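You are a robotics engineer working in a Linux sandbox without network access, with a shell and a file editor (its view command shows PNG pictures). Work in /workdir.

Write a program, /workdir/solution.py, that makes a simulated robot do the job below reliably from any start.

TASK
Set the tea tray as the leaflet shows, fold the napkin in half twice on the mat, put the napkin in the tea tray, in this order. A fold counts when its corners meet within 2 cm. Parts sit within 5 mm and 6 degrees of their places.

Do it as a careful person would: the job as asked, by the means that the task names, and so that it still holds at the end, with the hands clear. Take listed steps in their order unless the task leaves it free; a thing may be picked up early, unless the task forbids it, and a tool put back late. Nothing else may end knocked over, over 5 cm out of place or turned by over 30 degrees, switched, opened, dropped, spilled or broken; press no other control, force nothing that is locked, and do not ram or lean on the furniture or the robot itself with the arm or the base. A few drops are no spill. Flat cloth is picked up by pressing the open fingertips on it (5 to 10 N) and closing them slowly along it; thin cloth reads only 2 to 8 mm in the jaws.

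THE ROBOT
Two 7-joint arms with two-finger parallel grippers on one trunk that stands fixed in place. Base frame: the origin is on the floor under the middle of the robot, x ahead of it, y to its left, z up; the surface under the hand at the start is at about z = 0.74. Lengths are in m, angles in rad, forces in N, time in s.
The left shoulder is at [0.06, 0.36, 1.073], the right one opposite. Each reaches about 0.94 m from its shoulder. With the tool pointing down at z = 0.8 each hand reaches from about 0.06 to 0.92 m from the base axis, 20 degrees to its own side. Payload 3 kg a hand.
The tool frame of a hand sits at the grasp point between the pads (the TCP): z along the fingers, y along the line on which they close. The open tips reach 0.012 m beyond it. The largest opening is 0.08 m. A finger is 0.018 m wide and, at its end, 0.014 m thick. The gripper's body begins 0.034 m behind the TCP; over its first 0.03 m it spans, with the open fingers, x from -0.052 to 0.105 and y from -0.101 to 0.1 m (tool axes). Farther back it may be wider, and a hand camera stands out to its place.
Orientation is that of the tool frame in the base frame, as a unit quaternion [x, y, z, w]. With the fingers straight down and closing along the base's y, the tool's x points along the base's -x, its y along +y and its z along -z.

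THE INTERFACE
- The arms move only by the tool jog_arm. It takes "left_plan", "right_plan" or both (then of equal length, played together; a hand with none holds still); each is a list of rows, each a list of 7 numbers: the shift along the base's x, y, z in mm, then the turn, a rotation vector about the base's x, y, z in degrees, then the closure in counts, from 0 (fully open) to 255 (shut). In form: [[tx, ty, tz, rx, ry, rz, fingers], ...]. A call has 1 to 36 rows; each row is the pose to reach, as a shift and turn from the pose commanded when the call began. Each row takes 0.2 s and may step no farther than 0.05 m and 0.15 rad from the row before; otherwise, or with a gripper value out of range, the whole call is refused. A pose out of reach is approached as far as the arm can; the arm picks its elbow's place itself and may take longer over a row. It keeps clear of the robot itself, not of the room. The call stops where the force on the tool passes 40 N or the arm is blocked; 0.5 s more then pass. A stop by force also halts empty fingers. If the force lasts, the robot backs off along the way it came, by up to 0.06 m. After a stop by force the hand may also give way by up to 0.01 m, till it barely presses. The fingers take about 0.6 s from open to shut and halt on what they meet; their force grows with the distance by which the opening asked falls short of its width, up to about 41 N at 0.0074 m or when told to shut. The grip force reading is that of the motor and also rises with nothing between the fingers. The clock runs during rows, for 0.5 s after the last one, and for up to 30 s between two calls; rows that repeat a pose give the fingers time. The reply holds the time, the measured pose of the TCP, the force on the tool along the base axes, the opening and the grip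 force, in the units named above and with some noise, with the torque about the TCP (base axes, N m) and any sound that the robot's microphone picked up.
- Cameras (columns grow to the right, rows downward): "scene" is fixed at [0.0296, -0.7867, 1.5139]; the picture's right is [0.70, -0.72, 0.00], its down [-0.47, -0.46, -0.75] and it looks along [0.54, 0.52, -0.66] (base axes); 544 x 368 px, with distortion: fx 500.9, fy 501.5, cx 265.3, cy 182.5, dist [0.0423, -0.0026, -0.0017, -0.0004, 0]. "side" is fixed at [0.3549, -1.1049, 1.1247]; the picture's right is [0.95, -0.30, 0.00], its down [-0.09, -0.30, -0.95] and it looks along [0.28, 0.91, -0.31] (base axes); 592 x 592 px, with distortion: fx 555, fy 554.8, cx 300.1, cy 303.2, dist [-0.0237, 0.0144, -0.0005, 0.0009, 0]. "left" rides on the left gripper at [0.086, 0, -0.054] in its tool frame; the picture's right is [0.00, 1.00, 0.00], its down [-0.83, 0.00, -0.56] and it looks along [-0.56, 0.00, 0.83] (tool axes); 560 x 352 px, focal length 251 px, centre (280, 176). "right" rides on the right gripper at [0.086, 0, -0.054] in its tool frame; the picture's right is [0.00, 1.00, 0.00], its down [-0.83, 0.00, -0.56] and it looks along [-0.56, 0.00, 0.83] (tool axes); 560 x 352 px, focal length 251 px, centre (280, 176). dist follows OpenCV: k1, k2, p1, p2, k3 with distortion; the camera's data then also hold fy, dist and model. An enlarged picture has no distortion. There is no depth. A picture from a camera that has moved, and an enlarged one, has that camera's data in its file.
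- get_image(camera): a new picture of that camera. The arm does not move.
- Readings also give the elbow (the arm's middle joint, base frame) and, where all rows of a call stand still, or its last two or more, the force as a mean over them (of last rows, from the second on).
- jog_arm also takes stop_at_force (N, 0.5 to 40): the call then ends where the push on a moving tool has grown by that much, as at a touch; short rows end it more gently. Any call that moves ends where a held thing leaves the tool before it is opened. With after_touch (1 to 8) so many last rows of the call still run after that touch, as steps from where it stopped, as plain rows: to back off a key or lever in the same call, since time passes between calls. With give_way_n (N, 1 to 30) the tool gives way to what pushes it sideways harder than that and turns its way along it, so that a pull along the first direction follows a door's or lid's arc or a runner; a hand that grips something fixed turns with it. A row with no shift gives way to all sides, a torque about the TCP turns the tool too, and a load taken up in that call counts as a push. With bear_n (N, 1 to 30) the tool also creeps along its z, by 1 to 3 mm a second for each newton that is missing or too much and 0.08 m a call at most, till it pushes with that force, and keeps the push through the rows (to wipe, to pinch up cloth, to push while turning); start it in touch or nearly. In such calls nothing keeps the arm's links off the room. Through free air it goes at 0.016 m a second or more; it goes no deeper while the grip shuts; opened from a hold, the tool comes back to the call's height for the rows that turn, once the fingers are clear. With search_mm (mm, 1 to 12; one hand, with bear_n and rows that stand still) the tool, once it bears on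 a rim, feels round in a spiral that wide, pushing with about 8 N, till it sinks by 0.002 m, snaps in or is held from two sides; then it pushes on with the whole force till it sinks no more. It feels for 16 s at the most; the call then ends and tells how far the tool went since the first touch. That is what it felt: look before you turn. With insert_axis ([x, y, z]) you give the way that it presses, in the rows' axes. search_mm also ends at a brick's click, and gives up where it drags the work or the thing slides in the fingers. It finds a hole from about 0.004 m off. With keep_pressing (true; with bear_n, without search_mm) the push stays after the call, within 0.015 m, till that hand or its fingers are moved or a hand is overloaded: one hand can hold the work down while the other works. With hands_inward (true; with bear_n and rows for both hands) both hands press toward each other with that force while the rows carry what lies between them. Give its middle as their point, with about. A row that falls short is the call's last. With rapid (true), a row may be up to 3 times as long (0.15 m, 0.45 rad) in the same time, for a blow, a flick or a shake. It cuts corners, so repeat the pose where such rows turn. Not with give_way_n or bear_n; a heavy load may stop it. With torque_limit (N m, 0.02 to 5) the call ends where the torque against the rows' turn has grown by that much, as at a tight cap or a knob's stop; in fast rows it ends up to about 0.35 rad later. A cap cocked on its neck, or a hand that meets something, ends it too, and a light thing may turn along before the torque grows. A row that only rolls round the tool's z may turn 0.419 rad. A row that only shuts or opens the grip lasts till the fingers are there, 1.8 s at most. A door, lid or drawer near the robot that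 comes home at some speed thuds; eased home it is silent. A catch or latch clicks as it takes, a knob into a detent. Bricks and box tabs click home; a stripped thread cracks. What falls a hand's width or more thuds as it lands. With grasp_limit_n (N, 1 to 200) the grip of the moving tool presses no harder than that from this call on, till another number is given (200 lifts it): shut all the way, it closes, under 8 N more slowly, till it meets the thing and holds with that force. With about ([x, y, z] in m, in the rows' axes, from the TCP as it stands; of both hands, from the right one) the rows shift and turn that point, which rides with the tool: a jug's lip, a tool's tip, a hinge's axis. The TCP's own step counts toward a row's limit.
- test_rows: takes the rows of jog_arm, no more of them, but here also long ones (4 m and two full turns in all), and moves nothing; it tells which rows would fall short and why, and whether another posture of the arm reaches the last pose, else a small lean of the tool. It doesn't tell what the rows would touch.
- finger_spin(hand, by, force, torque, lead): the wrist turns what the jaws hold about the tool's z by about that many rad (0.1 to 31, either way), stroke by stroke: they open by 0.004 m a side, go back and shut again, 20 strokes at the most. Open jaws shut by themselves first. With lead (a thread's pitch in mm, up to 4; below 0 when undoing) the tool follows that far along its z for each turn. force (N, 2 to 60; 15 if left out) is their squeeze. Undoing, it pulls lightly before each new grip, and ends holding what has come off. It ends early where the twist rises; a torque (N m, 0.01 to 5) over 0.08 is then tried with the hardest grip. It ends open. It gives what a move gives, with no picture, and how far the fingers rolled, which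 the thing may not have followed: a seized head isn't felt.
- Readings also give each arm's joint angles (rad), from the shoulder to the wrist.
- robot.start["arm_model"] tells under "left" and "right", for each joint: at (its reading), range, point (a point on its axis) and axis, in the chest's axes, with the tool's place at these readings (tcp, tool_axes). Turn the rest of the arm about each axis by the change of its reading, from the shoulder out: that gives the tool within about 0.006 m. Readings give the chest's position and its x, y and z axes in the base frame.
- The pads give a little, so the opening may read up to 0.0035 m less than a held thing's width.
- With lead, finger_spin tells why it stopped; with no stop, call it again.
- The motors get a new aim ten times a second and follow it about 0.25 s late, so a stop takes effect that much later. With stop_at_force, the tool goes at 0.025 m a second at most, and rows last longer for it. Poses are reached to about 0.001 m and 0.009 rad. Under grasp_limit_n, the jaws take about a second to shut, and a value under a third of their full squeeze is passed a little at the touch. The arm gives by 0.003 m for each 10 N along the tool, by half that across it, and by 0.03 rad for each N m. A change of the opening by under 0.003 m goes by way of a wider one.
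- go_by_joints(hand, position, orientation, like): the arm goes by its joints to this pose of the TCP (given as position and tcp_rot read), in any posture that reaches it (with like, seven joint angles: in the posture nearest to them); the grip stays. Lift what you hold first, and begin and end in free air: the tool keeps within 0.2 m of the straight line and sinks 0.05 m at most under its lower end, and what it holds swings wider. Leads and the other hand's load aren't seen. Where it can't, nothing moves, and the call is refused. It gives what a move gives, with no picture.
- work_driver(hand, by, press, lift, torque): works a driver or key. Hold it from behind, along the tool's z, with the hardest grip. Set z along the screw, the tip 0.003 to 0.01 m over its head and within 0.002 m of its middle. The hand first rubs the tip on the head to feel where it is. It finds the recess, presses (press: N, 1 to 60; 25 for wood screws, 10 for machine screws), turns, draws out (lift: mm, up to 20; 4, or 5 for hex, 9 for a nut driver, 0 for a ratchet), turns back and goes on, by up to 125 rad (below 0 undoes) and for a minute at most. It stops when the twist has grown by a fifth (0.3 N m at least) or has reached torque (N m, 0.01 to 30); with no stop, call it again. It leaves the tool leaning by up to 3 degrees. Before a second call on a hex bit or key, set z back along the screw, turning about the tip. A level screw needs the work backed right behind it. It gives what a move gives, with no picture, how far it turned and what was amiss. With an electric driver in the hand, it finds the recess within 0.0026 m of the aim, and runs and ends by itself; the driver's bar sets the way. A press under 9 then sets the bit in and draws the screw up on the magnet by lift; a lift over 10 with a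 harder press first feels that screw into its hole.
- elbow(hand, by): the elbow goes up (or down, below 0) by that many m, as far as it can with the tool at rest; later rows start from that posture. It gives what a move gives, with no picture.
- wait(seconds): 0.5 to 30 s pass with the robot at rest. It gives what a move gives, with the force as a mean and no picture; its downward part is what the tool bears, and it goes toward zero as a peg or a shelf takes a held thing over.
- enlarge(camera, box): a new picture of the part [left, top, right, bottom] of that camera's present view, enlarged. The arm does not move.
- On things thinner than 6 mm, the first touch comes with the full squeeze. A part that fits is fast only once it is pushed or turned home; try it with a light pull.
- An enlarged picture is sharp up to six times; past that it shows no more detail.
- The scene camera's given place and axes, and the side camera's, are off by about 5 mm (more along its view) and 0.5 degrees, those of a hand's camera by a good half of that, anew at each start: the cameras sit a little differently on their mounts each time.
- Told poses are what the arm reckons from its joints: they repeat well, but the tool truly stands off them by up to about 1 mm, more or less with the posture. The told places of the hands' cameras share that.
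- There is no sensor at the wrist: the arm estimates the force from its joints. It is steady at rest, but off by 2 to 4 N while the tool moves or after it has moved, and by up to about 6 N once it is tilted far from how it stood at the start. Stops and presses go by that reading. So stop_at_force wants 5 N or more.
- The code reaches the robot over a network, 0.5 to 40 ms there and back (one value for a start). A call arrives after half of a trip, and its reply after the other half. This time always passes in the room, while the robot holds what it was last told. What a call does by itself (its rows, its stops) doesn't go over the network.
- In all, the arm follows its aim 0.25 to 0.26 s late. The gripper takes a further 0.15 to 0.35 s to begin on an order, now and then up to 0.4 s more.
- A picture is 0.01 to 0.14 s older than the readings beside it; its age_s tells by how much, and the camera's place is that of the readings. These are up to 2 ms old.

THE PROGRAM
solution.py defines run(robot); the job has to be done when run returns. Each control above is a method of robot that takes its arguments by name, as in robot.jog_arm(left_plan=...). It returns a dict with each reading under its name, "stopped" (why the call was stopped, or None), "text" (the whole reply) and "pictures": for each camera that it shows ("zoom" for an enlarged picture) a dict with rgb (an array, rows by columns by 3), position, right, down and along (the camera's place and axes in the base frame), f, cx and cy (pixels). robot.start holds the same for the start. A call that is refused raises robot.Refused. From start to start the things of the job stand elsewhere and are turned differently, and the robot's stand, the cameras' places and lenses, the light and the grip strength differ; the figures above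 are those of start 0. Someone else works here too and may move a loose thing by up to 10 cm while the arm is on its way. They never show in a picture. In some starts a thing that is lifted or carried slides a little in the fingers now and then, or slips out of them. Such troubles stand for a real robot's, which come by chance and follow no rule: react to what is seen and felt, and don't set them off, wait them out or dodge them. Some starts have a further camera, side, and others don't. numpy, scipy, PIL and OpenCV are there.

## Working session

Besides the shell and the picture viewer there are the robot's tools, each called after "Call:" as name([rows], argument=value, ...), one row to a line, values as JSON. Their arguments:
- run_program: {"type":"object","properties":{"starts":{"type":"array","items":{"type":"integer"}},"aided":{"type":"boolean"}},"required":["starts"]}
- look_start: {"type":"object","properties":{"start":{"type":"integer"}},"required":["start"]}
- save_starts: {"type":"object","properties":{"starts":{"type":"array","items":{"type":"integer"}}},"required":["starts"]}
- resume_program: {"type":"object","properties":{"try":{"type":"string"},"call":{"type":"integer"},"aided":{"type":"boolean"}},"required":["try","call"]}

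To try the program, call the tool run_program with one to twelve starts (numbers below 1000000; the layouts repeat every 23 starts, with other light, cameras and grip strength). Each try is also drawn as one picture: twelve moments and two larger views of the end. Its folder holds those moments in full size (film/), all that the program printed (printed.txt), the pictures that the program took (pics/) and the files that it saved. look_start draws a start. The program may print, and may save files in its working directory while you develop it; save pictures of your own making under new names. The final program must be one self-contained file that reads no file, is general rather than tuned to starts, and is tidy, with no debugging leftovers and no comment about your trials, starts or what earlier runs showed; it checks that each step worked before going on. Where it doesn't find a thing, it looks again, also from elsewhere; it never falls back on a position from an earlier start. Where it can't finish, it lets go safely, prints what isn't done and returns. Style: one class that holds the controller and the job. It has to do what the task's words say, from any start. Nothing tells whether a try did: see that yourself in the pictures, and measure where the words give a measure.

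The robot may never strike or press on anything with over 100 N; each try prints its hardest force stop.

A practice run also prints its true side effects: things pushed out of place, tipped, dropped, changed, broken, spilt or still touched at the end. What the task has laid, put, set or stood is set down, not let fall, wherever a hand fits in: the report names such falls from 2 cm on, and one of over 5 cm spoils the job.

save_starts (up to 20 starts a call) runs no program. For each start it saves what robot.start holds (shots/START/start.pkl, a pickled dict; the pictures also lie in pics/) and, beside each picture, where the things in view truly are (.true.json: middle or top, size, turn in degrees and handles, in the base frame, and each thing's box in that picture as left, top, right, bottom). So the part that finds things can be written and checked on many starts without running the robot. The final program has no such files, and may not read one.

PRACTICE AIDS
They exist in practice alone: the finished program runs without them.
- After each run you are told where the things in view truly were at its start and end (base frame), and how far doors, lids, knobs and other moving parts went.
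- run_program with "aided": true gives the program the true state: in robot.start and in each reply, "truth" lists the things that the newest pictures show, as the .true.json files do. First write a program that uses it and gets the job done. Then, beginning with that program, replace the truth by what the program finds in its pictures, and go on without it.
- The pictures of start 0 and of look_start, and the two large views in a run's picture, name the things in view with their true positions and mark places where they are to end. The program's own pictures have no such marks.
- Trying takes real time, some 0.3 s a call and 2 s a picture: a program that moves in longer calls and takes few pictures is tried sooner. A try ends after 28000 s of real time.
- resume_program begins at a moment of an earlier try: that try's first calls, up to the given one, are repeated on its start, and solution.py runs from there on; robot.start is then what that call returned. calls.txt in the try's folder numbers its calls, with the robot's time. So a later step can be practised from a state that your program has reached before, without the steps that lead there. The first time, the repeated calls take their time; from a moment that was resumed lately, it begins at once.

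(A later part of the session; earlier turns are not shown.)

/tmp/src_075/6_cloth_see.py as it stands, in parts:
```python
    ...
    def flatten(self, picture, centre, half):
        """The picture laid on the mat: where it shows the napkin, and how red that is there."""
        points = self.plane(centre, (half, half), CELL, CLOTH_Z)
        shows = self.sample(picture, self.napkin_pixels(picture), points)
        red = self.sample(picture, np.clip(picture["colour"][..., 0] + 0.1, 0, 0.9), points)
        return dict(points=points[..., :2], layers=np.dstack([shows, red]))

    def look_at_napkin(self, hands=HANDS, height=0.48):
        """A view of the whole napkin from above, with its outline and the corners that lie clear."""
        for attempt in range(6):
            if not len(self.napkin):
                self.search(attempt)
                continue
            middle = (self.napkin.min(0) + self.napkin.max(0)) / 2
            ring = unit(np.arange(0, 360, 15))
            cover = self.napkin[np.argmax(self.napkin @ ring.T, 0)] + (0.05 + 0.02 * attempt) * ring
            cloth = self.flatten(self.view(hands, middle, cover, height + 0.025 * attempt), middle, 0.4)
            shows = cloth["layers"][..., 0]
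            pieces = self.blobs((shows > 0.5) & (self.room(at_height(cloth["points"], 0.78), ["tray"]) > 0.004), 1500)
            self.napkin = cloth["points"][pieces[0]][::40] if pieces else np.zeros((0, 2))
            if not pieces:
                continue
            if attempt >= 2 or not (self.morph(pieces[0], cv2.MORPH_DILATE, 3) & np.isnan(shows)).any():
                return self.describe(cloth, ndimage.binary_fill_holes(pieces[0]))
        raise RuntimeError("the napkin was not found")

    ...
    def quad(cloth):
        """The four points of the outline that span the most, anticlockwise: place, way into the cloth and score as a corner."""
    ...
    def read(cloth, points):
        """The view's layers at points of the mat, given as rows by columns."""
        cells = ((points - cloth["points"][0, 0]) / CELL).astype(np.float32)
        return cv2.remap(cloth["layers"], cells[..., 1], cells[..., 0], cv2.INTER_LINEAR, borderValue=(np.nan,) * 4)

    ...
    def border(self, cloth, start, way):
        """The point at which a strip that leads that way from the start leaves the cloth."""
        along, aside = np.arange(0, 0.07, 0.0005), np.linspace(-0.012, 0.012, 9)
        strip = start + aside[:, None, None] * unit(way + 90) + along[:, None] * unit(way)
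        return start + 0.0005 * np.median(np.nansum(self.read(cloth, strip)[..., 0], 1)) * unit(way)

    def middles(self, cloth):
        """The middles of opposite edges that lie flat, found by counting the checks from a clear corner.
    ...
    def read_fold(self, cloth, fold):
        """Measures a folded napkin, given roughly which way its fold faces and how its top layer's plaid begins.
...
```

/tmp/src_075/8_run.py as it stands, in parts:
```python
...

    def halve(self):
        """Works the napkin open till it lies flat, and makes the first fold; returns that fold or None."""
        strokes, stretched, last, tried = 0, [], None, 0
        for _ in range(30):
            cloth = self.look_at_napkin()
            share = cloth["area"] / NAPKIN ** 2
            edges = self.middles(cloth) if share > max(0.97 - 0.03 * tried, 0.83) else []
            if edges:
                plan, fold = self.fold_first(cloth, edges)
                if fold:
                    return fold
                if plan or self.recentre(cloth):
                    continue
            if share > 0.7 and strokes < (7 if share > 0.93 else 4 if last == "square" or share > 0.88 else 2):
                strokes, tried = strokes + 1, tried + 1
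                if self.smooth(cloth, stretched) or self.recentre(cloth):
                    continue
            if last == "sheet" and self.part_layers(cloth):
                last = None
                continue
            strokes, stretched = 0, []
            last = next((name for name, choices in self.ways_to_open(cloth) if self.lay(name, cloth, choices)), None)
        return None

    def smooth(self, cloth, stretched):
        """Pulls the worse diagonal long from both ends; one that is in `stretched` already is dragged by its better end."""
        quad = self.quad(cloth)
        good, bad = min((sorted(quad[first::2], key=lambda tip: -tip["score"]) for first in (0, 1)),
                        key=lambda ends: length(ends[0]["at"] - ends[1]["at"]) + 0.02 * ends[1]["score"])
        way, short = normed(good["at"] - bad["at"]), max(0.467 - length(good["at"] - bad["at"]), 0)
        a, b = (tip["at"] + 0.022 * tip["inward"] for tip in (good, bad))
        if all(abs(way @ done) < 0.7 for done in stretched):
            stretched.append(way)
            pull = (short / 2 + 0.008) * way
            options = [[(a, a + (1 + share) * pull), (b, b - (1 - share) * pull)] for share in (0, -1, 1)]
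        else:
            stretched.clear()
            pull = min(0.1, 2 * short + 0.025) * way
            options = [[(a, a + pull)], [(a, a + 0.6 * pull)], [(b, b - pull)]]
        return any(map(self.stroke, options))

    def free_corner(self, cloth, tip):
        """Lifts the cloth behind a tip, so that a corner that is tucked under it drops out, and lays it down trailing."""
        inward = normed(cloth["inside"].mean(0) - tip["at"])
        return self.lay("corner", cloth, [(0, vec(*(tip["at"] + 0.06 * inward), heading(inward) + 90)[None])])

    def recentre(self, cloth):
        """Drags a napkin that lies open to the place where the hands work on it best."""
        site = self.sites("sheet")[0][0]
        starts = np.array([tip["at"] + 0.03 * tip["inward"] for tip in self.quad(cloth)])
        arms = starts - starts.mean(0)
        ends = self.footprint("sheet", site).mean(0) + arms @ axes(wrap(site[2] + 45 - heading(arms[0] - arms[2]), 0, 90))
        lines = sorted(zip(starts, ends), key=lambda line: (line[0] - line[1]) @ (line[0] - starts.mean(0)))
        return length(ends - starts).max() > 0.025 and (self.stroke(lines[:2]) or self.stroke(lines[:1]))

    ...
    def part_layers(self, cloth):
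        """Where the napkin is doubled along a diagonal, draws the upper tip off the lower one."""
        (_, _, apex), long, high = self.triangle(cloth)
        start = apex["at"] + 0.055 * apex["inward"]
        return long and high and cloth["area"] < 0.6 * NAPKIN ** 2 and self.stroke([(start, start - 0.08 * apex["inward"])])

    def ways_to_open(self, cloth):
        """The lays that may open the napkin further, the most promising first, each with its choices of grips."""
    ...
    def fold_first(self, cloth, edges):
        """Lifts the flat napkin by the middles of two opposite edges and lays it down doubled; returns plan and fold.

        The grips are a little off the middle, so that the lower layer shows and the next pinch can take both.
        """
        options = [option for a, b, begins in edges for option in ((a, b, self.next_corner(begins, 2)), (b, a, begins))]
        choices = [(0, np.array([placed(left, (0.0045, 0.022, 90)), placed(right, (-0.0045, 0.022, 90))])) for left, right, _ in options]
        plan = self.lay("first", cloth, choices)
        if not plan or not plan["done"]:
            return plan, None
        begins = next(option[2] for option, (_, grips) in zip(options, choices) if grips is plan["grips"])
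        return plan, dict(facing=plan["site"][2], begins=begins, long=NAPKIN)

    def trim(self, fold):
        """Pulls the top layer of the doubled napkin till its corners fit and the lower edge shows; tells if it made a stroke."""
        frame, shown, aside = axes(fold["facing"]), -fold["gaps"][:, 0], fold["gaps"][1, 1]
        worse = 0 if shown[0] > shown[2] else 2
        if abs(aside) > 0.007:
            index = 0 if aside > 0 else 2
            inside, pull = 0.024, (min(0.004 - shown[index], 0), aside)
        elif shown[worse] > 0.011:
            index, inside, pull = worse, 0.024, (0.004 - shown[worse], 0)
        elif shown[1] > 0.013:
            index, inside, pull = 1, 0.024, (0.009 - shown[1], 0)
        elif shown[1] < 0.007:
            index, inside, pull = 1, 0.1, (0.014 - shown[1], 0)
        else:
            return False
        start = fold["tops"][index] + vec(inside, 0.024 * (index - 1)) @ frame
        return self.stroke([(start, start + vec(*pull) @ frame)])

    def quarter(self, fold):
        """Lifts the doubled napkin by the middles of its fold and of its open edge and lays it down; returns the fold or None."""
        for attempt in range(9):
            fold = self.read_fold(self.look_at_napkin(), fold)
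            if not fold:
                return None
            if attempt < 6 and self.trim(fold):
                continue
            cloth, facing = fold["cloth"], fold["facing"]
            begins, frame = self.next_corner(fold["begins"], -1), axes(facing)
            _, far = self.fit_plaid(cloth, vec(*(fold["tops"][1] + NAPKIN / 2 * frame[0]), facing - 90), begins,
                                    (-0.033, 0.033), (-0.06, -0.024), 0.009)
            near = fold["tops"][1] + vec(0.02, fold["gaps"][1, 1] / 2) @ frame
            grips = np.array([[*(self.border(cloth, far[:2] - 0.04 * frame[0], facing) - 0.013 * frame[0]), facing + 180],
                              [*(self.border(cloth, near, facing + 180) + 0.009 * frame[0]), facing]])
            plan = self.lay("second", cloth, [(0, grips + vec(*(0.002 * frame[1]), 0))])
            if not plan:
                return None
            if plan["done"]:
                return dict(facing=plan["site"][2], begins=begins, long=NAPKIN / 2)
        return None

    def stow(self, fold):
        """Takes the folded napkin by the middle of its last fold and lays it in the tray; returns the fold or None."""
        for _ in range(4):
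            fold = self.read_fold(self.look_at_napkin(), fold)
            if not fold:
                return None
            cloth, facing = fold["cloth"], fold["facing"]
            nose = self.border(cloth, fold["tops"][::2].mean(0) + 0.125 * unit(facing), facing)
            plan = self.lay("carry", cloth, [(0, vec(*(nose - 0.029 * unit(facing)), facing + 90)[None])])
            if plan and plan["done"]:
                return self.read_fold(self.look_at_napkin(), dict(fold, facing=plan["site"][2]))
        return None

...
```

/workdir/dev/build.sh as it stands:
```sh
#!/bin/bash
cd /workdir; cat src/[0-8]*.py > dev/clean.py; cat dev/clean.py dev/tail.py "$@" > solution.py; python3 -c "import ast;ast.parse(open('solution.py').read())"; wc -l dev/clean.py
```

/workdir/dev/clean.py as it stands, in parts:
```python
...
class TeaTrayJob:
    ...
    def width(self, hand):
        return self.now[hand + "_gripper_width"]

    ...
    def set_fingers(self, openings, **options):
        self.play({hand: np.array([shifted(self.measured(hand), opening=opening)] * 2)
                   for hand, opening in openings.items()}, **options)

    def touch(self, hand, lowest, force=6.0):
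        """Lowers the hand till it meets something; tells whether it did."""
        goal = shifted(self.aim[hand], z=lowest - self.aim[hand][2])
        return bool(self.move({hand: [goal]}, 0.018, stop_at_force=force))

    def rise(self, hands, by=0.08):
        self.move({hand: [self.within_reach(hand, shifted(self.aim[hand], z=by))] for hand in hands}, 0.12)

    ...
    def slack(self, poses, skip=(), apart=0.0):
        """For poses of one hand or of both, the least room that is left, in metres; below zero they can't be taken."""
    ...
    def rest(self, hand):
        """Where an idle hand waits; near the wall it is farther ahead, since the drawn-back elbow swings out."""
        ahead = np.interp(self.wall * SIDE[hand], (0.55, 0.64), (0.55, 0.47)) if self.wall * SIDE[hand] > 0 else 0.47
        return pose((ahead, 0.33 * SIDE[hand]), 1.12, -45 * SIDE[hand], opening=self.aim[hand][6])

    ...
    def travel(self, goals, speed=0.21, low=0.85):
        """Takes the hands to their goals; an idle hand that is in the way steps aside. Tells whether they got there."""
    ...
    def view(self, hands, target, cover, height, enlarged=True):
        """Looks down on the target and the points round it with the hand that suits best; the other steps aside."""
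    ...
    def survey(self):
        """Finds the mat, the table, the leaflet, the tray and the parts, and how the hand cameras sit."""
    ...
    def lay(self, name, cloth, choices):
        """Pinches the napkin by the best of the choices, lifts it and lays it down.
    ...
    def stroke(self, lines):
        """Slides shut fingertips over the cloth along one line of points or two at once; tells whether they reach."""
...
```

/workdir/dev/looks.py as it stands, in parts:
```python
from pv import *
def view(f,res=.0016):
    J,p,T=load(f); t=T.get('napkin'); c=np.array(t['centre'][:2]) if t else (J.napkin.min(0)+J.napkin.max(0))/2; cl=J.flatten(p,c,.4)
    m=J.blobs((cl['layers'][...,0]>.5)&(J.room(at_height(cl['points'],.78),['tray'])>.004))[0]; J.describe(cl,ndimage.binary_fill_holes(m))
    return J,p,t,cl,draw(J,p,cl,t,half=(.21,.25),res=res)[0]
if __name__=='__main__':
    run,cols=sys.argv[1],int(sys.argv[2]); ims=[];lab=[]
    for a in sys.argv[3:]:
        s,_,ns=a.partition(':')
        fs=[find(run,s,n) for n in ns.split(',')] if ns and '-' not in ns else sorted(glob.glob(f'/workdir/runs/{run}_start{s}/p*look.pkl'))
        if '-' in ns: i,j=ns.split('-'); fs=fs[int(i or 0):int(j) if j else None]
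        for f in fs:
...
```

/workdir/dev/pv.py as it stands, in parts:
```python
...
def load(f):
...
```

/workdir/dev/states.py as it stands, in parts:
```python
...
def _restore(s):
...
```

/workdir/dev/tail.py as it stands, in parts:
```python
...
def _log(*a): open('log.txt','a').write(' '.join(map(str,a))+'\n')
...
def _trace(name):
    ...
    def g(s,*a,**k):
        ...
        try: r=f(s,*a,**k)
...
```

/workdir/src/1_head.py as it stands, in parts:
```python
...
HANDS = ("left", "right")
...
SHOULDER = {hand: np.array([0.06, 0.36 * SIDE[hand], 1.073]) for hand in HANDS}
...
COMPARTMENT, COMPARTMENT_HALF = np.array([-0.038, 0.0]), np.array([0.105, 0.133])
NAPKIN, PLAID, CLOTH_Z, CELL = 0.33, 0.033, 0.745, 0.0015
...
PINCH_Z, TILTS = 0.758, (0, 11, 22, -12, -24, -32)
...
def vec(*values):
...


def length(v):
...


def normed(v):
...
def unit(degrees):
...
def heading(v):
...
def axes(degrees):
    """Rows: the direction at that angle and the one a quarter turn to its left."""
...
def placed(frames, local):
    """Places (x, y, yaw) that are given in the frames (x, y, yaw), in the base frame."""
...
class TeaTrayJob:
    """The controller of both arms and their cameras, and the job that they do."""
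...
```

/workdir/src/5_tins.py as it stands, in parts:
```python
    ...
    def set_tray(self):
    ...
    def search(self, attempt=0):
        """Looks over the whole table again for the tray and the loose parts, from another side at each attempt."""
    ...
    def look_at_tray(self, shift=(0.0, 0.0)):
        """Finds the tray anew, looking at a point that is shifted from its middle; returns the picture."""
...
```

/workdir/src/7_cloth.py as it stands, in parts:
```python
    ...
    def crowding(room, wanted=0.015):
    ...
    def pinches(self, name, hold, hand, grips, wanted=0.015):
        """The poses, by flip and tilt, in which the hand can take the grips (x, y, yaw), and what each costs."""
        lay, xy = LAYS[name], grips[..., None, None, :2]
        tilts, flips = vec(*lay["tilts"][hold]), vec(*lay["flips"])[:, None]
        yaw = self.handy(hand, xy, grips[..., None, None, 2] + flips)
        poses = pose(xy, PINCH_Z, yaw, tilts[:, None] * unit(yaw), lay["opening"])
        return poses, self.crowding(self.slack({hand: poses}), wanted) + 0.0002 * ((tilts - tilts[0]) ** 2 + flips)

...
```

```bash
cd /workdir; cat > dev/ed.py <<'E'
def sub(p,a,b):
    p='/workdir/src/'+p; s=open(p).read(); assert s.count(a)==1,(p,s.count(a),a); open(p,'w').write(s.replace(a,b))
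def cut(p,a,b,new):
    p='/workdir/src/'+p; s=open(p).read(); i=s.index(a); j=s.index(b,i) if b else len(s); open(p,'w').write(s[:i]+new+s[j:])
E
cd dev; python3 - <<'E'
from ed import *
R='8_run.py'
cut(R,'    def halve(self):','    def smooth(self','''    def halve(self):
        """Works the napkin open till it lies flat, and makes the first fold; returns that fold or None."""
        strokes, flicks, stretched, last, tried = 0, 0, [], None, 0
        for _ in range(45):
            cloth = self.look_at_napkin()
            share, worst = cloth["area"] / NAPKIN ** 2, min(self.quad(cloth), key=lambda tip: tip["score"])
            tucked = worst["score"] < 0.84 - 0.004 * tried
            edges = self.middles(cloth) if not tucked and share > max(0.97 - 0.015 * tried, 0.9) else []
            if edges:
                plan, fold = self.fold_first(cloth, edges)
                if fold:
                    return fold
                if plan or self.recentre(cloth):
                    continue
            if tucked and share > 0.96 - 0.02 * min(strokes, 3) and flicks < 4:
                flicks += 1
                if self.free_corner(cloth, worst):
                    continue
            if share > 0.7 and strokes < (6 if share > 0.93 else 4 if last == "square" or share > 0.88 else 2):
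                strokes, tried = strokes + 1, tried + 1
                if self.smooth(cloth, stretched) or self.recentre(cloth):
                    continue
            if last == "sheet" and self.part_layers(cloth):
                last = None
                continue
            strokes, flicks, stretched = 0, 0, []
            last = next((name for name, choices in self.ways_to_open(cloth) if self.lay(name, cloth, choices)), None)
        return None

''')
cut(R,'    def free_corner(self','    def recentre(self','''    def free_corner(self, cloth, tip):
        """Lifts the cloth behind a tip, so that a corner that is tucked under it drops out, and strokes it outward."""
        inward = normed(cloth["inside"].mean(0) - tip["at"])
        if not self.lay("corner", cloth, [(0, vec(*(tip["at"] + 0.058 * inward), heading(inward))[None])]):
            return False
        at = min((other["at"] for other in self.quad(self.look_at_napkin())), key=lambda at: length(at - tip["at"]))
        self.stroke([(at + 0.012 * inward, at - 0.025 * inward)])
        return True

''')
cut(R,'        choices = [(0, np.array([placed(left','    def trim(self','''        choices = [(cost, np.array([placed(left, (0.0045, inset, 90)), placed(right, (-0.0045, inset, 90))]))
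                   for cost, inset in ((0, 0.022), (1.5, 0.044)) for left, right, _ in options]
        plan = self.lay("first", cloth, choices)
        if not plan or not plan["done"]:
            return plan, None
        begins = next(option[2] for option, (_, grips) in zip(2 * options, choices) if grips is plan["grips"])
        return plan, dict(facing=plan["site"][2], begins=begins, long=NAPKIN)

''')
sub(R,'''            if not fold:
                return None
            if attempt < 6 and self.trim(fold):''','''            if not fold or abs(fold["widths"]).max() > 0.022:
                return None
            if attempt < 5 and self.trim(fold):''')
sub(R,'grips + vec(*(0.002 * frame[1]), 0)','grips + vec(*(0.005 * frame[1]), 0)')
cut(R,'    def stow(self, fold):',None,'''    def even(self, fold):
        """Strokes the top of the twice folded napkin till its four corners meet; returns the fold, or None if they don't."""
        for attempt in range(4):
            fold = self.read_fold(self.look_at_napkin(toward=fold["facing"] + 225), fold)
            if not fold:
                return None
            frame, ((_, left), _, (shown, right)), longer = axes(fold["facing"]), fold["gaps"], fold["widths"][1]
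            apart = np.hypot(max(longer, 0) - min(shown, 0), max(left, 0) - min(right, 0))
            if apart < (0.014 if attempt < 3 else 0.02):
                return fold
            if attempt == 3 or apart > 0.05:
                break
            pull = vec(longer if longer > -shown else min(shown + 0.003, 0), left + right + 0.003)
            start = fold["tops"][2] + vec(0.09 if pull[0] > 0 else 0.024, 0.024 if pull[1] < 0 else 0.07) @ frame
            self.stroke([(start, start + pull @ frame)])
        return None

    def stow(self, fold):
        """Takes the folded napkin by the middle of its last fold and lays it in the tray; tells whether it lies well there."""
        for _ in range(4):
            cloth, facing = fold["cloth"], fold["facing"]
            nose = self.border(cloth, fold["tops"][::2].mean(0) + 0.125 * unit(facing), facing)
            self.look_at_tray()
            plan = self.lay("carry", cloth, [(0, vec(*(nose - 0.029 * unit(facing)), facing + 90)[None])])
            fold = self.even(dict(fold, facing=plan["site"][2] if plan and plan["done"] else facing))
            if not fold:
                break
            if (abs((self.napkin - self.tray[:2]) @ axes(self.tray[2]).T - COMPARTMENT) < COMPARTMENT_HALF + 0.004).all():
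                return True
        return False

    def place_napkin(self):
        """Folds the napkin twice and lays it in the tray; a fold that doesn't hold is opened and made anew."""
        for _ in range(6):
            fold = self.halve()
            fold = fold and self.quarter(fold)
            fold = fold and self.even(fold)
            if fold and self.stow(fold):
                return
        raise RuntimeError("its corners do not meet")

    # ---------------------------------------------------------------- the job

    def clear_hands(self):
        """Sets down whatever the hands still hold, opens them and takes them out of the way."""
        for hand in HANDS:
            if self.width(hand) > 0.001 and self.aim[hand][6] == 0:
                self.touch(hand, PINCH_Z)
                self.set_fingers({hand: 1000 * self.width(hand) + 14})
                self.load[hand] = None
        self.rise([hand for hand in HANDS if self.aim[hand][2] < 0.9] or HANDS[:1], 0.08)
        if self.wall is not None:
            self.travel({hand: self.rest(hand) for hand in HANDS})

    def run(self):
        steps = [("find the things", self.survey), ("set the tray", self.set_tray),
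                 ("fold the napkin twice and lay it in the tray", self.place_napkin), ("check the tray", self.set_tray)]
        try:
            while steps:
                steps[0][1]()
                del steps[0]
        except Exception as trouble:
            print(f"Not done: {', '.join(name for name, _ in steps)} ({trouble}).")
        self.clear_hands()


def run(robot):
    TeaTrayJob(robot).run()
''')
C='6_cloth_see.py'
sub(C,'''    def look_at_napkin(self, hands=HANDS, height=0.48):
        """A view of the whole napkin from above, with its outline and the corners that lie clear."""''','''    def look_at_napkin(self, toward=None):
        """A view of the whole napkin, with its outline and corners; from over its middle, or its end `toward` that heading."""''')
sub(C,'''            cloth = self.flatten(self.view(hands, middle, cover, height + 0.025 * attempt), middle, 0.4)''','''            target = middle if toward is None else self.napkin[np.argmax(self.napkin @ unit(toward))]
            cloth = self.flatten(self.view(HANDS, target, cover, 0.48 + 0.025 * attempt), middle, 0.4)''')
E
cat > x12.py <<'E'
for _name in 'even free_corner smooth clear_hands'.split(): _trace(_name)
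def _run(s):
    try: s.survey(); s.set_tray(); s.place_napkin(); s.set_tray(); _log('DONE')
    finally: s.clear_hands()
TeaTrayJob.run=_run
def _truth(s,tag):
    t=_T.get('napkin')
    if not t: return
    c=np.array(t['own_corners']); d=np.sort([length(c[i,:2]-c[j,:2]) for i in range(4) for j in range(i)])
    _log('           FOLD',tag,'dists',(1000*d).round().astype(int).tolist(),('z'+str((1000*c[:,2]-743).round().astype(int).tolist()) if d[-1]<.1 else ''),'open',t['lies_open'],'mid',t['centre'][:2])
E
cat > x7.py <<'E'
_c5=TeaTrayJob.call
def _c6(s,control,**k):
    if s.now['time']>CAP and control=='enlarge': raise RuntimeError('cap')
    return _c5(s,control,**k)
TeaTrayJob.call=_c6
CAP=900
E
cd ..; dev/build.sh dev/c1.py dev/x12.py dev/x7.py; cat dev/off.py | head -30
```

```text
1779 dev/clean.py
import sys; sys.path.insert(0,'/workdir/dev')
from u import *
import time
def build(files=None):
    src=''.join(open(f).read() for f in sorted(glob.glob('/workdir/src/[0-8]*.py')))
    G={}; exec(compile(src,'sol','exec'),G); return G
G=build(); globals().update({k:v for k,v in G.items() if not k.startswith('__')})
class Fake:
    def __init__(s,start): s.start=start
def pics(J,D,names):
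    out=[]; aims=None
    for d in D:
        if d[0]=='move': aims=d[1]
        if d[0] in names and d[1] in HANDS:
            J.now.update(d[4]); J.aim={h:aims[h].copy() for h in HANDS}; p=J.develop(d[1],d[2]); p['name']=d[0]+d[1][0]; out.append(p)
    return out
def bgr(p): return np.ascontiguousarray(p['rgb'][...,::-1].astype(np.uint8))
def patched(name,*pairs):
    import re,textwrap
    src=''.join(open(f).read() for f in sorted(glob.glob('/workdir/src/[0-8]*.py')))
    m=re.search(r'^    def '+name+r'\(.*?(?=^    (?:def|@|# ---)|\Z)',src,re.S|re.M); s=textwrap.dedent(m.group(0))
    for a,b in pairs: assert a in s,a; s=s.replace(a,b)
    ns={}; exec(s,G,ns); setattr(TeaTrayJob,name,ns[name])
```

```bash
cd /workdir/dev; cat tr.py | cut -c1-200; cut -c1-200 states.py | head -5; cat mkres.py; cat shot.py | head -20 | cut -c1-200
```

```text
TR=[(.058,0,.035,.012,48,True),None]

import base64,zlib
_STATES=pickle.loads(zlib.decompress(base64.b64decode(b'eJzN3HdcVMca8HELNqyxd9ca7L2gFwdDyMYgEmOwKy6wCEgTFizBXtG1xbXHGINojIoNsREOKiKiQaRJk2qJQWMlxhDjuyz8hpt23/d+3n+ufyR+w57Zc86ceeaZ50xYYrb18tgqpj/TDQsN
def _restore(s):
    st=min(_STATES,key=lambda st:sum(length(vec(*st['now'][h+'_position'])-s.now[h+'_position']) for h in HANDS)+.001*abs(st['now']['time']-s.now['time']))
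import sys,pickle,glob,base64,zlib
S=[]
for a in sys.argv[1:]:
    run,s,n=a.split(':'); fs=sorted(glob.glob(f'/workdir/runs/{run}_start{s}/p*look.pkl'))
    f=fs[int(n)] if n.startswith('-') else glob.glob(f'/workdir/runs/{run}_start{s}/p{int(n):03d}_*.pkl')[0]
    p,st,T=pickle.load(open(f,'rb')); st['_tag']=a; g=glob.glob(f.rsplit('/',1)[0]+'/fold'+f.split('/p')[-1][:3]+'.pkl'); st['_fold']=pickle.load(open(g[0],'rb')) if g else None
    S.append(st); print(f'{run}_start{s}',st['_calls'],st['now']['time'])
open('/workdir/dev/states.py','w').write('''
import base64,zlib
_STATES=pickle.loads(zlib.decompress(base64.b64decode(%r)))
def _restore(s):
    st=min(_STATES,key=lambda st:sum(length(vec(*st['now'][h+'_position'])-s.now[h+'_position']) for h in HANDS)+.001*abs(st['now']['time']-s.now['time']))
    s.__dict__.update({k:v for k,v in st.items() if k!='now'}); _log('RESUMED',st['_tag'],st['now']['time'],s.now['time']); return st['_tag']
'''%base64.b64encode(zlib.compress(pickle.dumps(S))))
def _shot(s,tag,cams=('scene',),at=None,half=.17):
    for cam in cams:
        if cam in HANDS:
            raw=s.call('get_image',camera=cam)['pictures'][cam]
        else:
            if cam not in _CAM:
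                try: _CAM[cam]=s.call('get_image',camera=cam)['pictures'][cam]
                except s.robot.Refused: continue
            c=_CAM[cam]; l=np.array([c['right'],c['down'],c['along']])@(at-vec(*c['position'])); u=l[:2]/l[2]*c['f']+[c['cx'],c['cy']]; r=half/l[2]*c['f']; H,W=np.shape(c['rgb'])[:2]
            raw=s.call('enlarge',camera=cam,box=np.r_[np.maximum(u-r,0),np.minimum(u+r,[W,H])].astype(int).tolist())['pictures']['zoom']
        _V[0]+=1; cv2.imwrite(f'v{_V[0]:02d}_{tag}_{cam}.png',np.asarray(raw['rgb'])[...,::-1])
_CAM={}; _V=[0]
```

```bash
cd /workdir; cat > dev/x13.py <<'E'
def _run(s):
    _restore(s)
    try: s.place_napkin(); _log('DONE')
    finally: s.clear_hands()
TeaTrayJob.run=_run
CAP=480
E
dev/build.sh dev/c1.py dev/x12.py dev/x7.py dev/states.py dev/x13.py
```

```text
1779 dev/clean.py
```

Call:
resume_program(try="062_start3", call=64, aided=true)

```text
start 3: the program ran to its end; ended at 556 s after 184 calls; force stops 20, the hardest at 40 N; side effects: none; picture: runs/076_start3/film.png
truly, at the start (base frame, m): tea tray middle [0.44, -0.398, 0.751], turned 165.0 degrees; tea caddy middle [0.376, 0.415, 0.776], turned 141.0 degrees; sugar tin middle [0.282, 0.432, 0.767], turned -170.0 degrees; milk powder tin middle [0.479, 0.425, 0.765], turned -119.0 degrees; enamel cup middle [0.625, 0.362, 0.771], turned 33.0 degrees; napkin middle [0.421, 0.071, 0.76], its own corners [[0.376, 0.168, 0.772], [0.395, 0.063, 0.744], [0.468, 0.043, 0.774], [0.491, 0.142, 0.744]], 24% lying open; tea tray top [0.477, -0.408, 0.746], turned 165.0 degrees; tea tray leaflet middle [0.74, 0.064, 0.873], turned -95.0 degrees
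truly, at the end (base frame, m): tea tray middle [0.44, -0.398, 0.751], turned 165.0 degrees; tea caddy middle [0.376, 0.415, 0.776], turned 141.0 degrees; sugar tin middle [0.282, 0.432, 0.767], turned -170.0 degrees; milk powder tin middle [0.479, 0.425, 0.765], turned -119.0 degrees; enamel cup middle [0.625, 0.362, 0.771], turned 33.0 degrees; napkin middle [0.437, 0.158, 0.747], its own corners [[0.488, 0.008, 0.763], [0.516, -0.006, 0.763], [0.517, 0.32, 0.755], [0.483, 0.312, 0.751]], 49% lying open; mat top [0.42, 0.095, 0.743], turned -90.0 degrees; tea tray top [0.477, -0.408, 0.746], turned 165.0 degrees
RuntimeError('cap')
```

```bash
cd /workdir; cat > dev/lg.sh <<'E'
#!/bin/bash
# lg.sh RUN starts : compact cloth log
r=$1; shift
for s in "$@"; do echo "== $s"; awk '/ halve |RESUMED/{p=1} p' /workdir/runs/${r}_start$s/log.txt | grep -E 'LOOK|READ|PLAN|FOLD|stopped in|leant|-> pinch F|offset None|Error|NOTE|DONE| (stroke|recentre|halve|stow) \[|-> stroke F' | grep -v 'left the tool' | sed -E 's/; the commanded.*//; s/  +/ /g; s/[lr]\[[^]]*\] F\[[^]]*\] //g; s/ mid.*//; s/ open [0-9.]+//; s/ g[0-9.]+//g; s/#[0-9]+ //; s/LOOK (p[0-9]+) area ([0-9.]+) ([^[]*).*/\1 \2 (\3)/; s/FOLD dists \[([0-9]+), ([0-9]+), [0-9]+, [0-9]+, [0-9]+, ([0-9]+)\]/d\1,\2,\3/; s/, /,/g; s/PLAN (\w+) cost ([-0-9.]+).*/\1:\2/; s/^ *[0-9.]+ +(stroke|recentre|halve|stow) .*/ \1/; s/ ?w0\.[0-9]+//g; s/ \)/)/; s/([ (])0\./\1./g; s/true \[\[\],/T[/; s/stopped in row [0-9]+ //' | awk '/^ *[0-9.]+ p[0-9]/{printf "\n%s",$0;next} {printf "%s",$0}' | sed -E 's/ \([.0-9 ]+\)( d[0-9,]+( z\S+)? READ)/\1/; s/^ *([0-9]+)\.[0-9] /\1 /' | cut -c1-240; echo; done
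E
chmod +x dev/lg.sh; dev/lg.sh 076 3
```

```text
== 3
 halve
155 p1 1.00 (.96 .67 .97 .93) d314,316,456 corner:-0.01 . (left hand): the force on the tool passed its limit at 40 N (the readings are from after the stop) . (left hand): the force on the tool passed its limit at 40 N (the readings are fro
215 p3 1.00 (.96 .67 .97 .92) d309,315,456 stroke
228 p4 1.00 (.97 .71 .98 .92) d318,321,456 corner:-0.03 . (left hand): the force on the tool passed its limit at 40 N (the readings are from after the stop) . (left hand): the force on the tool passed its limit at 40 N (the readings are fro
291 p6 .99 (.96 .88 .96 .92) d308,310,454 stroke
306 p7 1.00 (.97 .73 .97 .93) d319,322,456 corner:-0.04 . (left hand): the force on the tool passed its limit at 40 N (the readings are from after the stop) . (left hand): the force on the tool passed its limit at 40 N (the readings are fro
366 p9 1.00 (.96 .40 .96 .90) d312,319,455 stroke
381 p10 1.01 (.97 .72 .96 .84) d319,322,457 corner:0.06 . (left hand): the force on the tool passed its limit at 40 N (the readings are from after the stop) . (left hand): the force on the tool passed its limit at 40 N (the readings are fro
451 p12 1.00 (.96 .70 .96 .89) d315,317,456 stroke
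464 p13 .97 (.96 .92 .97 .95) d305,324,454 first:0.50 . (left hand): the force on the tool passed its limit at 40 N (the readings are from after the stop) . (right hand): the force on the tool passed its limit at 40 N (the readings are from
```

```bash
cd /workdir; sed -n 1,24p runs/076_start3/log.txt | cut -c1-260; grep -E 'pinch|stopped' runs/075_start3/log.txt | cut -c1-250 | head
```

```text
RESUMED 062:3:18 154.0 154.0
 154.0 #64 halve [] 
            pic p001_halve_look right 
 155.0 #66   LOOK p1 area 1.00 0.96 0.67 0.97 0.93 [329 320 333 331] [457 472]
           FOLD  dists [314, 316, 326, 334, 456, 456]  open 0.96 mid [0.431, -0.047]
 155.0 #66   free_corner [<cloth>, {score:0.6670, at:[0.2609, 0.1109], edges:[[0.0211, -0.9998], [0.9998, 0.0211]], begins:[0.011, 0.011], inward:[0.7219, -0.692]}] 
 155.0 #66     lay [corner, <cloth>, [[0, [[0.3036, 0.0716, -42.5864]]]]] 
           PLAN corner cost -0.01 site [0.3124, 0.0635, -42.5864] l [0.304 0.072] -43>-43 t-12 L12
           JOINTS go_by_joints right [0.7, -0.5, -0.5, 2.4, -0.3, 1.2, -0.5] [0.2, -0.5, -0.1, 2.4, -0.0, 1.2, -0.7] None
                pic p002_free_corner_lay left 
 161.5 #69       offset [<cloth>, <cloth>, [0.3036, 0.0716], False] 
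              -> offset [0.0008, -0.0016]
 161.5 #69       pinch [{left:{down:[0.3043, 0.07, 0.758, -42.5864, -8.8351, 8.1204, 48.0], sweep:[0.0, -0.0], bare:False, thin:0.0008, thick:0.0200}}] 
                  . l[0.3043, 0.0696, 0.7583] F[-0.4, 0.0, 0.7] w0.0477 g0.0 touch
                  . l[0.3049, 0.0692, 0.7588] F[1.6, 0.3, -0.2] w0.0377 g0.0 stopped in row 3 (left hand): the force on the tool passed its limit at 40 N (the readings are from after the stop); the commanded pose is now the measured one
                  . l[0.3043, 0.0695, 0.7582] F[-0.3, 0.7, 0.4] w0.0 g17.2 
                  . l[0.3044, 0.0699, 0.7585] F[-0.5, -0.3, -0.8] w0.0522 g0.1 touch
                  . l[0.3051, 0.0694, 0.7594] F[0.9, 0.0, -0.9] w0.0422 g0.0 stopped in row 3 (left hand): the force on the tool passed its limit at 40 N (the readings are from after the stop); the commanded pose is now the measured one
                  . l[0.3046, 0.0693, 0.7581] F[0.5, 0.0, 1.2] w0.0 g14.8 
                  . l[0.3043, 0.0696, 0.7583] F[-0.1, 1.4, -1.3] w0.0559 g0.0 touch
                  . l[0.3044, 0.0696, 0.7591] F[0.3, -2.3, -0.3] w0.0459 g0.0 stopped in row 3 (left hand): the force on the tool passed its limit at 40 N (the readings are from after the stop); the commanded pose is now the measured one
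                  . l[0.3046, 0.0696, 0.7585] F[-0.8, 0.0, -2.0] w0.0 g17.3 
              -> pinch False
 206.2 #90       let_go [[left], [0.0, -0.0], True] 
 159.0 #67 pinch [{right:{down:[0.3036, 0.0717, 0.758, -42.6794, 0.0, 0.0, 48.0], sweep:[0.0, 0.0], bare:False, thin:0.0008, thick:0.0200}}] 
        -> pinch True
```

```bash
cd /workdir; awk '/PLAN first/{p=1} p' runs/076_start3/log.txt | head -24 | cut -c1-230; cd dev; cat > t38.py <<'E'
import re,glob,numpy as np
R=[]
for f in sorted(glob.glob('/workdir/runs/0[567]*_start*/log.txt')):
    L=open(f).read().split('\n')
    for i,l in enumerate(L):
        if not re.search(r'#\d+ +pinch \[',l): continue
        blk=[]
        for m in L[i+1:]:
            if '-> pinch' in m or re.match(r' *[\d.]+ #',m): break
            blk.append(m)
        for h,d in re.findall(r'(left|right):\{down:(\[.*?\])',l):
            d=np.array(eval(d)); sh=np.array([.06,.36 if h=='left' else -.36]); r=d[:2]-sh; n=np.linalg.norm(r)
            bad=any(f'({h} hand): the force' in b for b in blk)
            R.append((n,d[4:6]@r/n,abs(np.cos(np.radians(d[3])-np.arctan2(r[1],r[0]))),bad,f[14:25],h[0]))
print(len(R))
for lo,hi in((0,.35),(.35,.4),(.4,.45),(.45,.5),(.5,.6),(.6,.7),(.7,1)):
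    print(lo,[f"{sum(r[3] for r in R if lo<=r[0]<hi and a<=r[1]<b)}/{sum(1 for r in R if lo<=r[0]<hi and a<=r[1]<b)}" for a,b in((-99,-15),(-15,-5),(-5,5),(5,15),(15,99))])
print(*[f"{r[4]}{r[5]} {r[0]:.2f} {r[1]:.0f} {r[2]:.1f}" for r in R if r[3]],sep=' | ')
E
python3 t38.py
```

```text
           PLAN first cost 0.50 site [0.3654, 0.1552, 179.8156] r [ 0.366 -0.114] 94>90 t-12 L12 l [0.336 0.171] -88>-90 t-12 L24
              pic p014_halve_lay right 
 474.1 #216     offset [<cloth>, <cloth>, [0.3665, -0.1137], True] 
            -> offset [-0.0004, 0.0012]
              pic p015_halve_lay left 
 474.1 #217     offset [<cloth>, <cloth>, [0.3363, 0.1709], True] 
            -> offset [-0.0008, -0.0008]
 474.1 #217     pinch [{right:{down:[0.3661, -0.1125, 0.758, 93.7637, 0.7877, -11.9741, 44.0], sweep:[-0.0, 0.0], bare:False, thin:0.0008, thick:0.0045}, left:{down:[0.3355, 0.1701, 0.758, -87.9029, -0.4391, 11.992, 44.0], sweep:[
                . r[0.3661, -0.1119, 0.7583] F[-0.5, 1.3, 0.0] w0.044 g0.0 touch
                . l[0.3354, 0.1699, 0.7581] F[1.2, 0.3, 2.5] w0.044 g0.3 touch
                . l[0.3351, 0.1697, 0.7588] F[-0.1, 0.3, 0.5] w0.0355 g0.1 r[0.3662, -0.1115, 0.7582] F[0.5, 0.9, -0.9] w0.0329 g0.3 stopped in row 3 (left hand): the force on the tool passed its limit at 40 N (the readings are fr
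                . l[0.3363, 0.1701, 0.7582] F[0.6, 0.5, -0.6] w0.0 g17.6 r[0.3664, -0.1124, 0.7584] F[1.4, 0.2, -1.9] w0.0 g17.7 
                . r[0.3655, -0.1118, 0.7585] F[-2.0, -0.4, -1.1] w0.0477 g0.1 touch
                . l[0.3351, 0.17, 0.7678] F[-0.9, -0.8, -1.1] w0.0481 g0.1 stopped in row 1 (right hand): the force on the tool passed its limit at 40 N (the readings are from after the stop); the commanded pose is now the measure
                . l[0.3353, 0.1703, 0.7635] F[1.4, 2.2, 0.1] w0.0411 g0.0 r[0.3654, -0.1114, 0.7586] F[0.0, -0.3, 0.4] w0.0411 g0.0 stopped in row 3 (right hand): the force on the tool passed its limit at 40 N (the readings are fr
                . l[0.3354, 0.1702, 0.7635] F[0.5, 1.5, -0.3] w0.0 g18.0 r[0.367, -0.1116, 0.7584] F[1.4, 0.7, -1.0] w0.0 g17.5 
                . r[0.3666, -0.1129, 0.758] F[-0.2, -0.2, -0.2] w0.0522 g0.2 touch
                . l[0.3355, 0.17, 0.7586] F[-1.3, 1.7, 0.0] w0.0522 g0.0 touch
                . l[0.3363, 0.1694, 0.7586] F[0.7, 0.3, -0.3] w0.0352 g0.0 r[0.3667, -0.1125, 0.758] F[0.8, 2.2, 0.6] w0.0422 g0.8 stopped in row 3 (left hand): the force on the tool passed its limit at 40 N (the readings are from
                . l[0.3358, 0.1699, 0.7582] F[0.2, 0.9, -0.1] w0.0022 g16.7 r[0.3669, -0.1129, 0.7581] F[-0.1, 0.7, -1.3] w0.0022 g18.2 
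            -> pinch True
 542.1 #241     let_go [[right, left], [-0.0, 0.0], False] 
          -> lay {cost:0.5010, site:[0.3654, 0.1552, 179.8156], grips:[[0.3665, -0.1137, 93.7637], [0.3363, 0.1709, -87.9029]], ways:{right:<(11, 7)>, left:<(11, 7)>}, idle:{}, done:True}
        -> halve {facing:179.8156, begins:[0.011, 0.011], long:0.3300}
238
0 ['1/1', '4/4', '0/0', '0/0', '0/0']
0.35 ['0/0', '2/3', '0/2', '0/0', '0/0']
0.4 ['0/0', '0/6', '0/5', '0/0', '0/0']
0.45 ['0/2', '0/5', '0/7', '0/0', '0/0']
0.5 ['0/2', '0/9', '0/37', '0/2', '0/0']
0.6 ['0/0', '0/5', '0/62', '0/7', '0/1']
0.7 ['0/1', '0/3', '0/68', '0/6', '0/0']
062_start9/l 0.31 -12 1.0 | 076_start3/l 0.38 -12 1.0 | 076_start3/l 0.35 -12 1.0 | 076_start3/l 0.32 -12 1.0 | 076_start3/l 0.30 -24 1.0 | 076_start3/r 0.39 -7 0.6 | 076_start3/l 0.33 -7 0.6
```

```bash
cd /workdir/dev; python3 - <<'E'
from ed import *
sub('7_cloth.py','''        """The poses, by flip and tilt, in which the hand can take the grips (x, y, yaw), and what each costs."""''','''        """The poses, by flip and tilt, in which the hand can take the grips (x, y, yaw), and what each costs.

        Near its shoulder the arm is too stiff to bear gently on the mat.
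        """''')
sub('7_cloth.py','''        return poses, self.crowding(self.slack({hand: poses}), wanted) + 0.0002 * ((tilts - tilts[0]) ** 2 + flips)''','''        stiff = 12 * np.maximum(0.44 - length(xy - SHOULDER[hand][:2]), 0)
        return poses, self.crowding(self.slack({hand: poses}), wanted) + stiff + 0.0002 * ((tilts - tilts[0]) ** 2 + flips)''')
E
cd ..; sed -i 's/CAP=480/CAP=400/' dev/x13.py; dev/build.sh dev/c1.py dev/x12.py dev/x7.py dev/states.py dev/x13.py
```

```text
1783 dev/clean.py
```

Call:
resume_program(try="062_start3", call=64, aided=true)

```text
start 3: the program ran to its end; ended at 422 s after 111 calls; force stops 1, the hardest at 40 N; side effects: none; picture: runs/077_start3/film.png
truly, at the start (base frame, m): tea tray middle [0.44, -0.398, 0.751], turned 165.0 degrees; tea caddy middle [0.376, 0.415, 0.776], turned 141.0 degrees; sugar tin middle [0.282, 0.432, 0.767], turned -170.0 degrees; milk powder tin middle [0.479, 0.425, 0.765], turned -119.0 degrees; enamel cup middle [0.625, 0.362, 0.771], turned 33.0 degrees; napkin middle [0.421, 0.071, 0.76], its own corners [[0.376, 0.168, 0.772], [0.395, 0.063, 0.744], [0.468, 0.043, 0.774], [0.491, 0.142, 0.744]], 24% lying open; tea tray top [0.477, -0.408, 0.746], turned 165.0 degrees; tea tray leaflet middle [0.74, 0.064, 0.873], turned -95.0 degrees
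truly, at the end (base frame, m): tea tray middle [0.44, -0.398, 0.751], turned 165.0 degrees; tea caddy middle [0.376, 0.415, 0.776], turned 141.0 degrees; sugar tin middle [0.282, 0.432, 0.767], turned -170.0 degrees; milk powder tin middle [0.479, 0.425, 0.765], turned -119.0 degrees; enamel cup middle [0.625, 0.362, 0.771], turned 33.0 degrees; napkin middle [0.477, 0.183, 0.748], its own corners [[0.657, 0.285, 0.748], [0.376, 0.376, 0.756], [0.307, 0.103, 0.744], [0.579, 0.019, 0.744]], 79% lying open; mat top [0.42, 0.095, 0.743], turned -90.0 degrees; tea tray top [0.477, -0.408, 0.746], turned 165.0 degrees
RuntimeError('cap')
```

```bash
cd /workdir; dev/lg.sh 077 3
```

```text
== 3
 halve
155 p1 1.00 (.96 .68 .97 .93) d314,316,456 corner:0.09
176 p3 .93 (.95 .69 .96 .93) d289,296,445 stroke
190 p4 1.00 (.97 .95 .98 .94) d322,326,474 first:0.96 . (left hand): the force on the tool passed its limit at 40 N (the readings are from after the stop) . the left forearm leant on something,up to 26 N / (left hand): the arm was blocked (
252 p8 .34 (.81 .60 .40 .78) d9,15,334 NOPLAN sheet 1 rope:0.55
294 p10 .42 (.73 .74 .97 .40) d79,88,314 rope:0.04
327 p12 .51 (.97 .40 .40 .40) d40,133,426 triangle:0.57
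375 p15 .48 (.98 .40 .40 .65) d8,305,421 sheet:1.31 if s.now['time']>CAP and control=='enlarge': raise RuntimeError('cap') RuntimeError('cap')
```

```bash
cd /workdir; awk '/PLAN first/{p=1} p' runs/077_start3/log.txt | head -22 | cut -c1-330; cd dev; python3 looks.py 077 4 3:4,8,10,12
```

```text
           PLAN first cost 0.96 site [0.3655, 0.1852, 179.8156] r [ 0.435 -0.172] 94>90 t-12 L12 l [0.405 0.106] -88>-90 t-12 L24
              pic p005_halve_lay right 
 204.0 #88     offset [<cloth>, <cloth>, [0.4345, -0.1724], True] 
            -> offset [-0.0004, -0.0004]
              pic p006_halve_lay left 
 204.0 #89     offset [<cloth>, <cloth>, [0.4048, 0.1064], True] 
            -> offset [-0.0004, -0.0008]
 204.0 #89     pinch [{right:{down:[0.4341, -0.1728, 0.758, 94.4095, 0.9226, -11.9645, 44.0], sweep:[-0.0, 0.0], bare:False, thin:0.0008, thick:0.0045}, left:{down:[0.4044, 0.1056, 0.758, -87.9238, -0.4347, 11.9921, 44.0], sweep:[0.0, -0.0], bare:False, thin:0.0008, thick:0.0045}}] 
                . r[0.435, -0.1731, 0.7553] F[-0.4, 0.1, -0.5] w0.044 g0.1 touch
                . l[0.4039, 0.1055, 0.7585] F[-0.7, 0.9, 0.3] w0.0437 g0.1 touch
                . l[0.4049, 0.1062, 0.7589] F[0.5, 1.4, -1.2] w0.0155 g0.0 r[0.4356, -0.173, 0.7553] F[0.5, 0.7, -0.1] w0.0218 g0.4 stopped in row 5 (left hand): the force on the tool passed its limit at 40 N (the readings are from after the stop); the commanded pose is now the measured one
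                . l[0.4035, 0.1055, 0.7585] F[0.6, 0.9, 0.2] w0.0 g13.9 r[0.4351, -0.1734, 0.7575] F[0.6, -0.9, -1.2] w0.0022 g22.4 
                . l[0.4042, 0.1061, 0.7583] F[-0.7, 1.1, 1.6] w0.0481 g0.0 touch
                . l[0.4041, 0.1058, 0.7585] F[1.4, 1.2, 0.6] w0.0022 g22.3 
            -> pinch True
              . l[0.5778, 0.3203, 0.9498] F[-0.8, 0.5, -0.8] w0.0022 g22.0 r[0.5772, 0.0425, 0.9497] F[1.0, -0.5, -1.6] w0.0022 g22.1 the left forearm leant on something, up to 26 N / stopped in row 30 (left hand): the arm was blocked (forearm on something outside); the commanded pose is now the measured one
           ELBOWS [0.182, 0.484, 1.3489] [0.2171, -0.2159, 1.3209] 0.6010000000000013
              . l[0.5808, 0.32, 0.9515] F[0.4, -0.3, 0.3] w0.0022 g22.0 r[0.5791, 0.0445, 0.9492] F[1.0, 0.3, -1.8] w0.0022 g22.2 the left forearm leant on something, up to 61 N / stopped in row 1 (left hand): the arm was blocked (forearm on something outside); the commanded pose is now the measured one
           ELBOWS [0.182, 0.473, 1.3539] [0.219, -0.217, 1.3201] 0.6010000000000013
 243.1 #104     let_go [[right, left], [-0.0, 0.0], False] 
          -> lay {cost:0.9645, site:[0.3655, 0.1852, 179.8156], grips:[[0.4345, -0.1724, 94.4095], [0.4048, 0.1064, -87.9238]], ways:{right:<(11, 7)>, left:<(11, 7)>}, idle:{}, done:False}
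            . l[0.4473, 0.2, 1.0121] F[-0.6, -1.3, -1.2] w0.0462 g0.0 r[0.4348, -0.0929, 0.9852] F[-0.3, 1.6, 2.0] w0.0684 g0.1 the left forearm leant on something, up to 42 N / stopped in row 7 (left hand): the arm was blocked (forearm on something outside); the commanded pose is now the measured one
```

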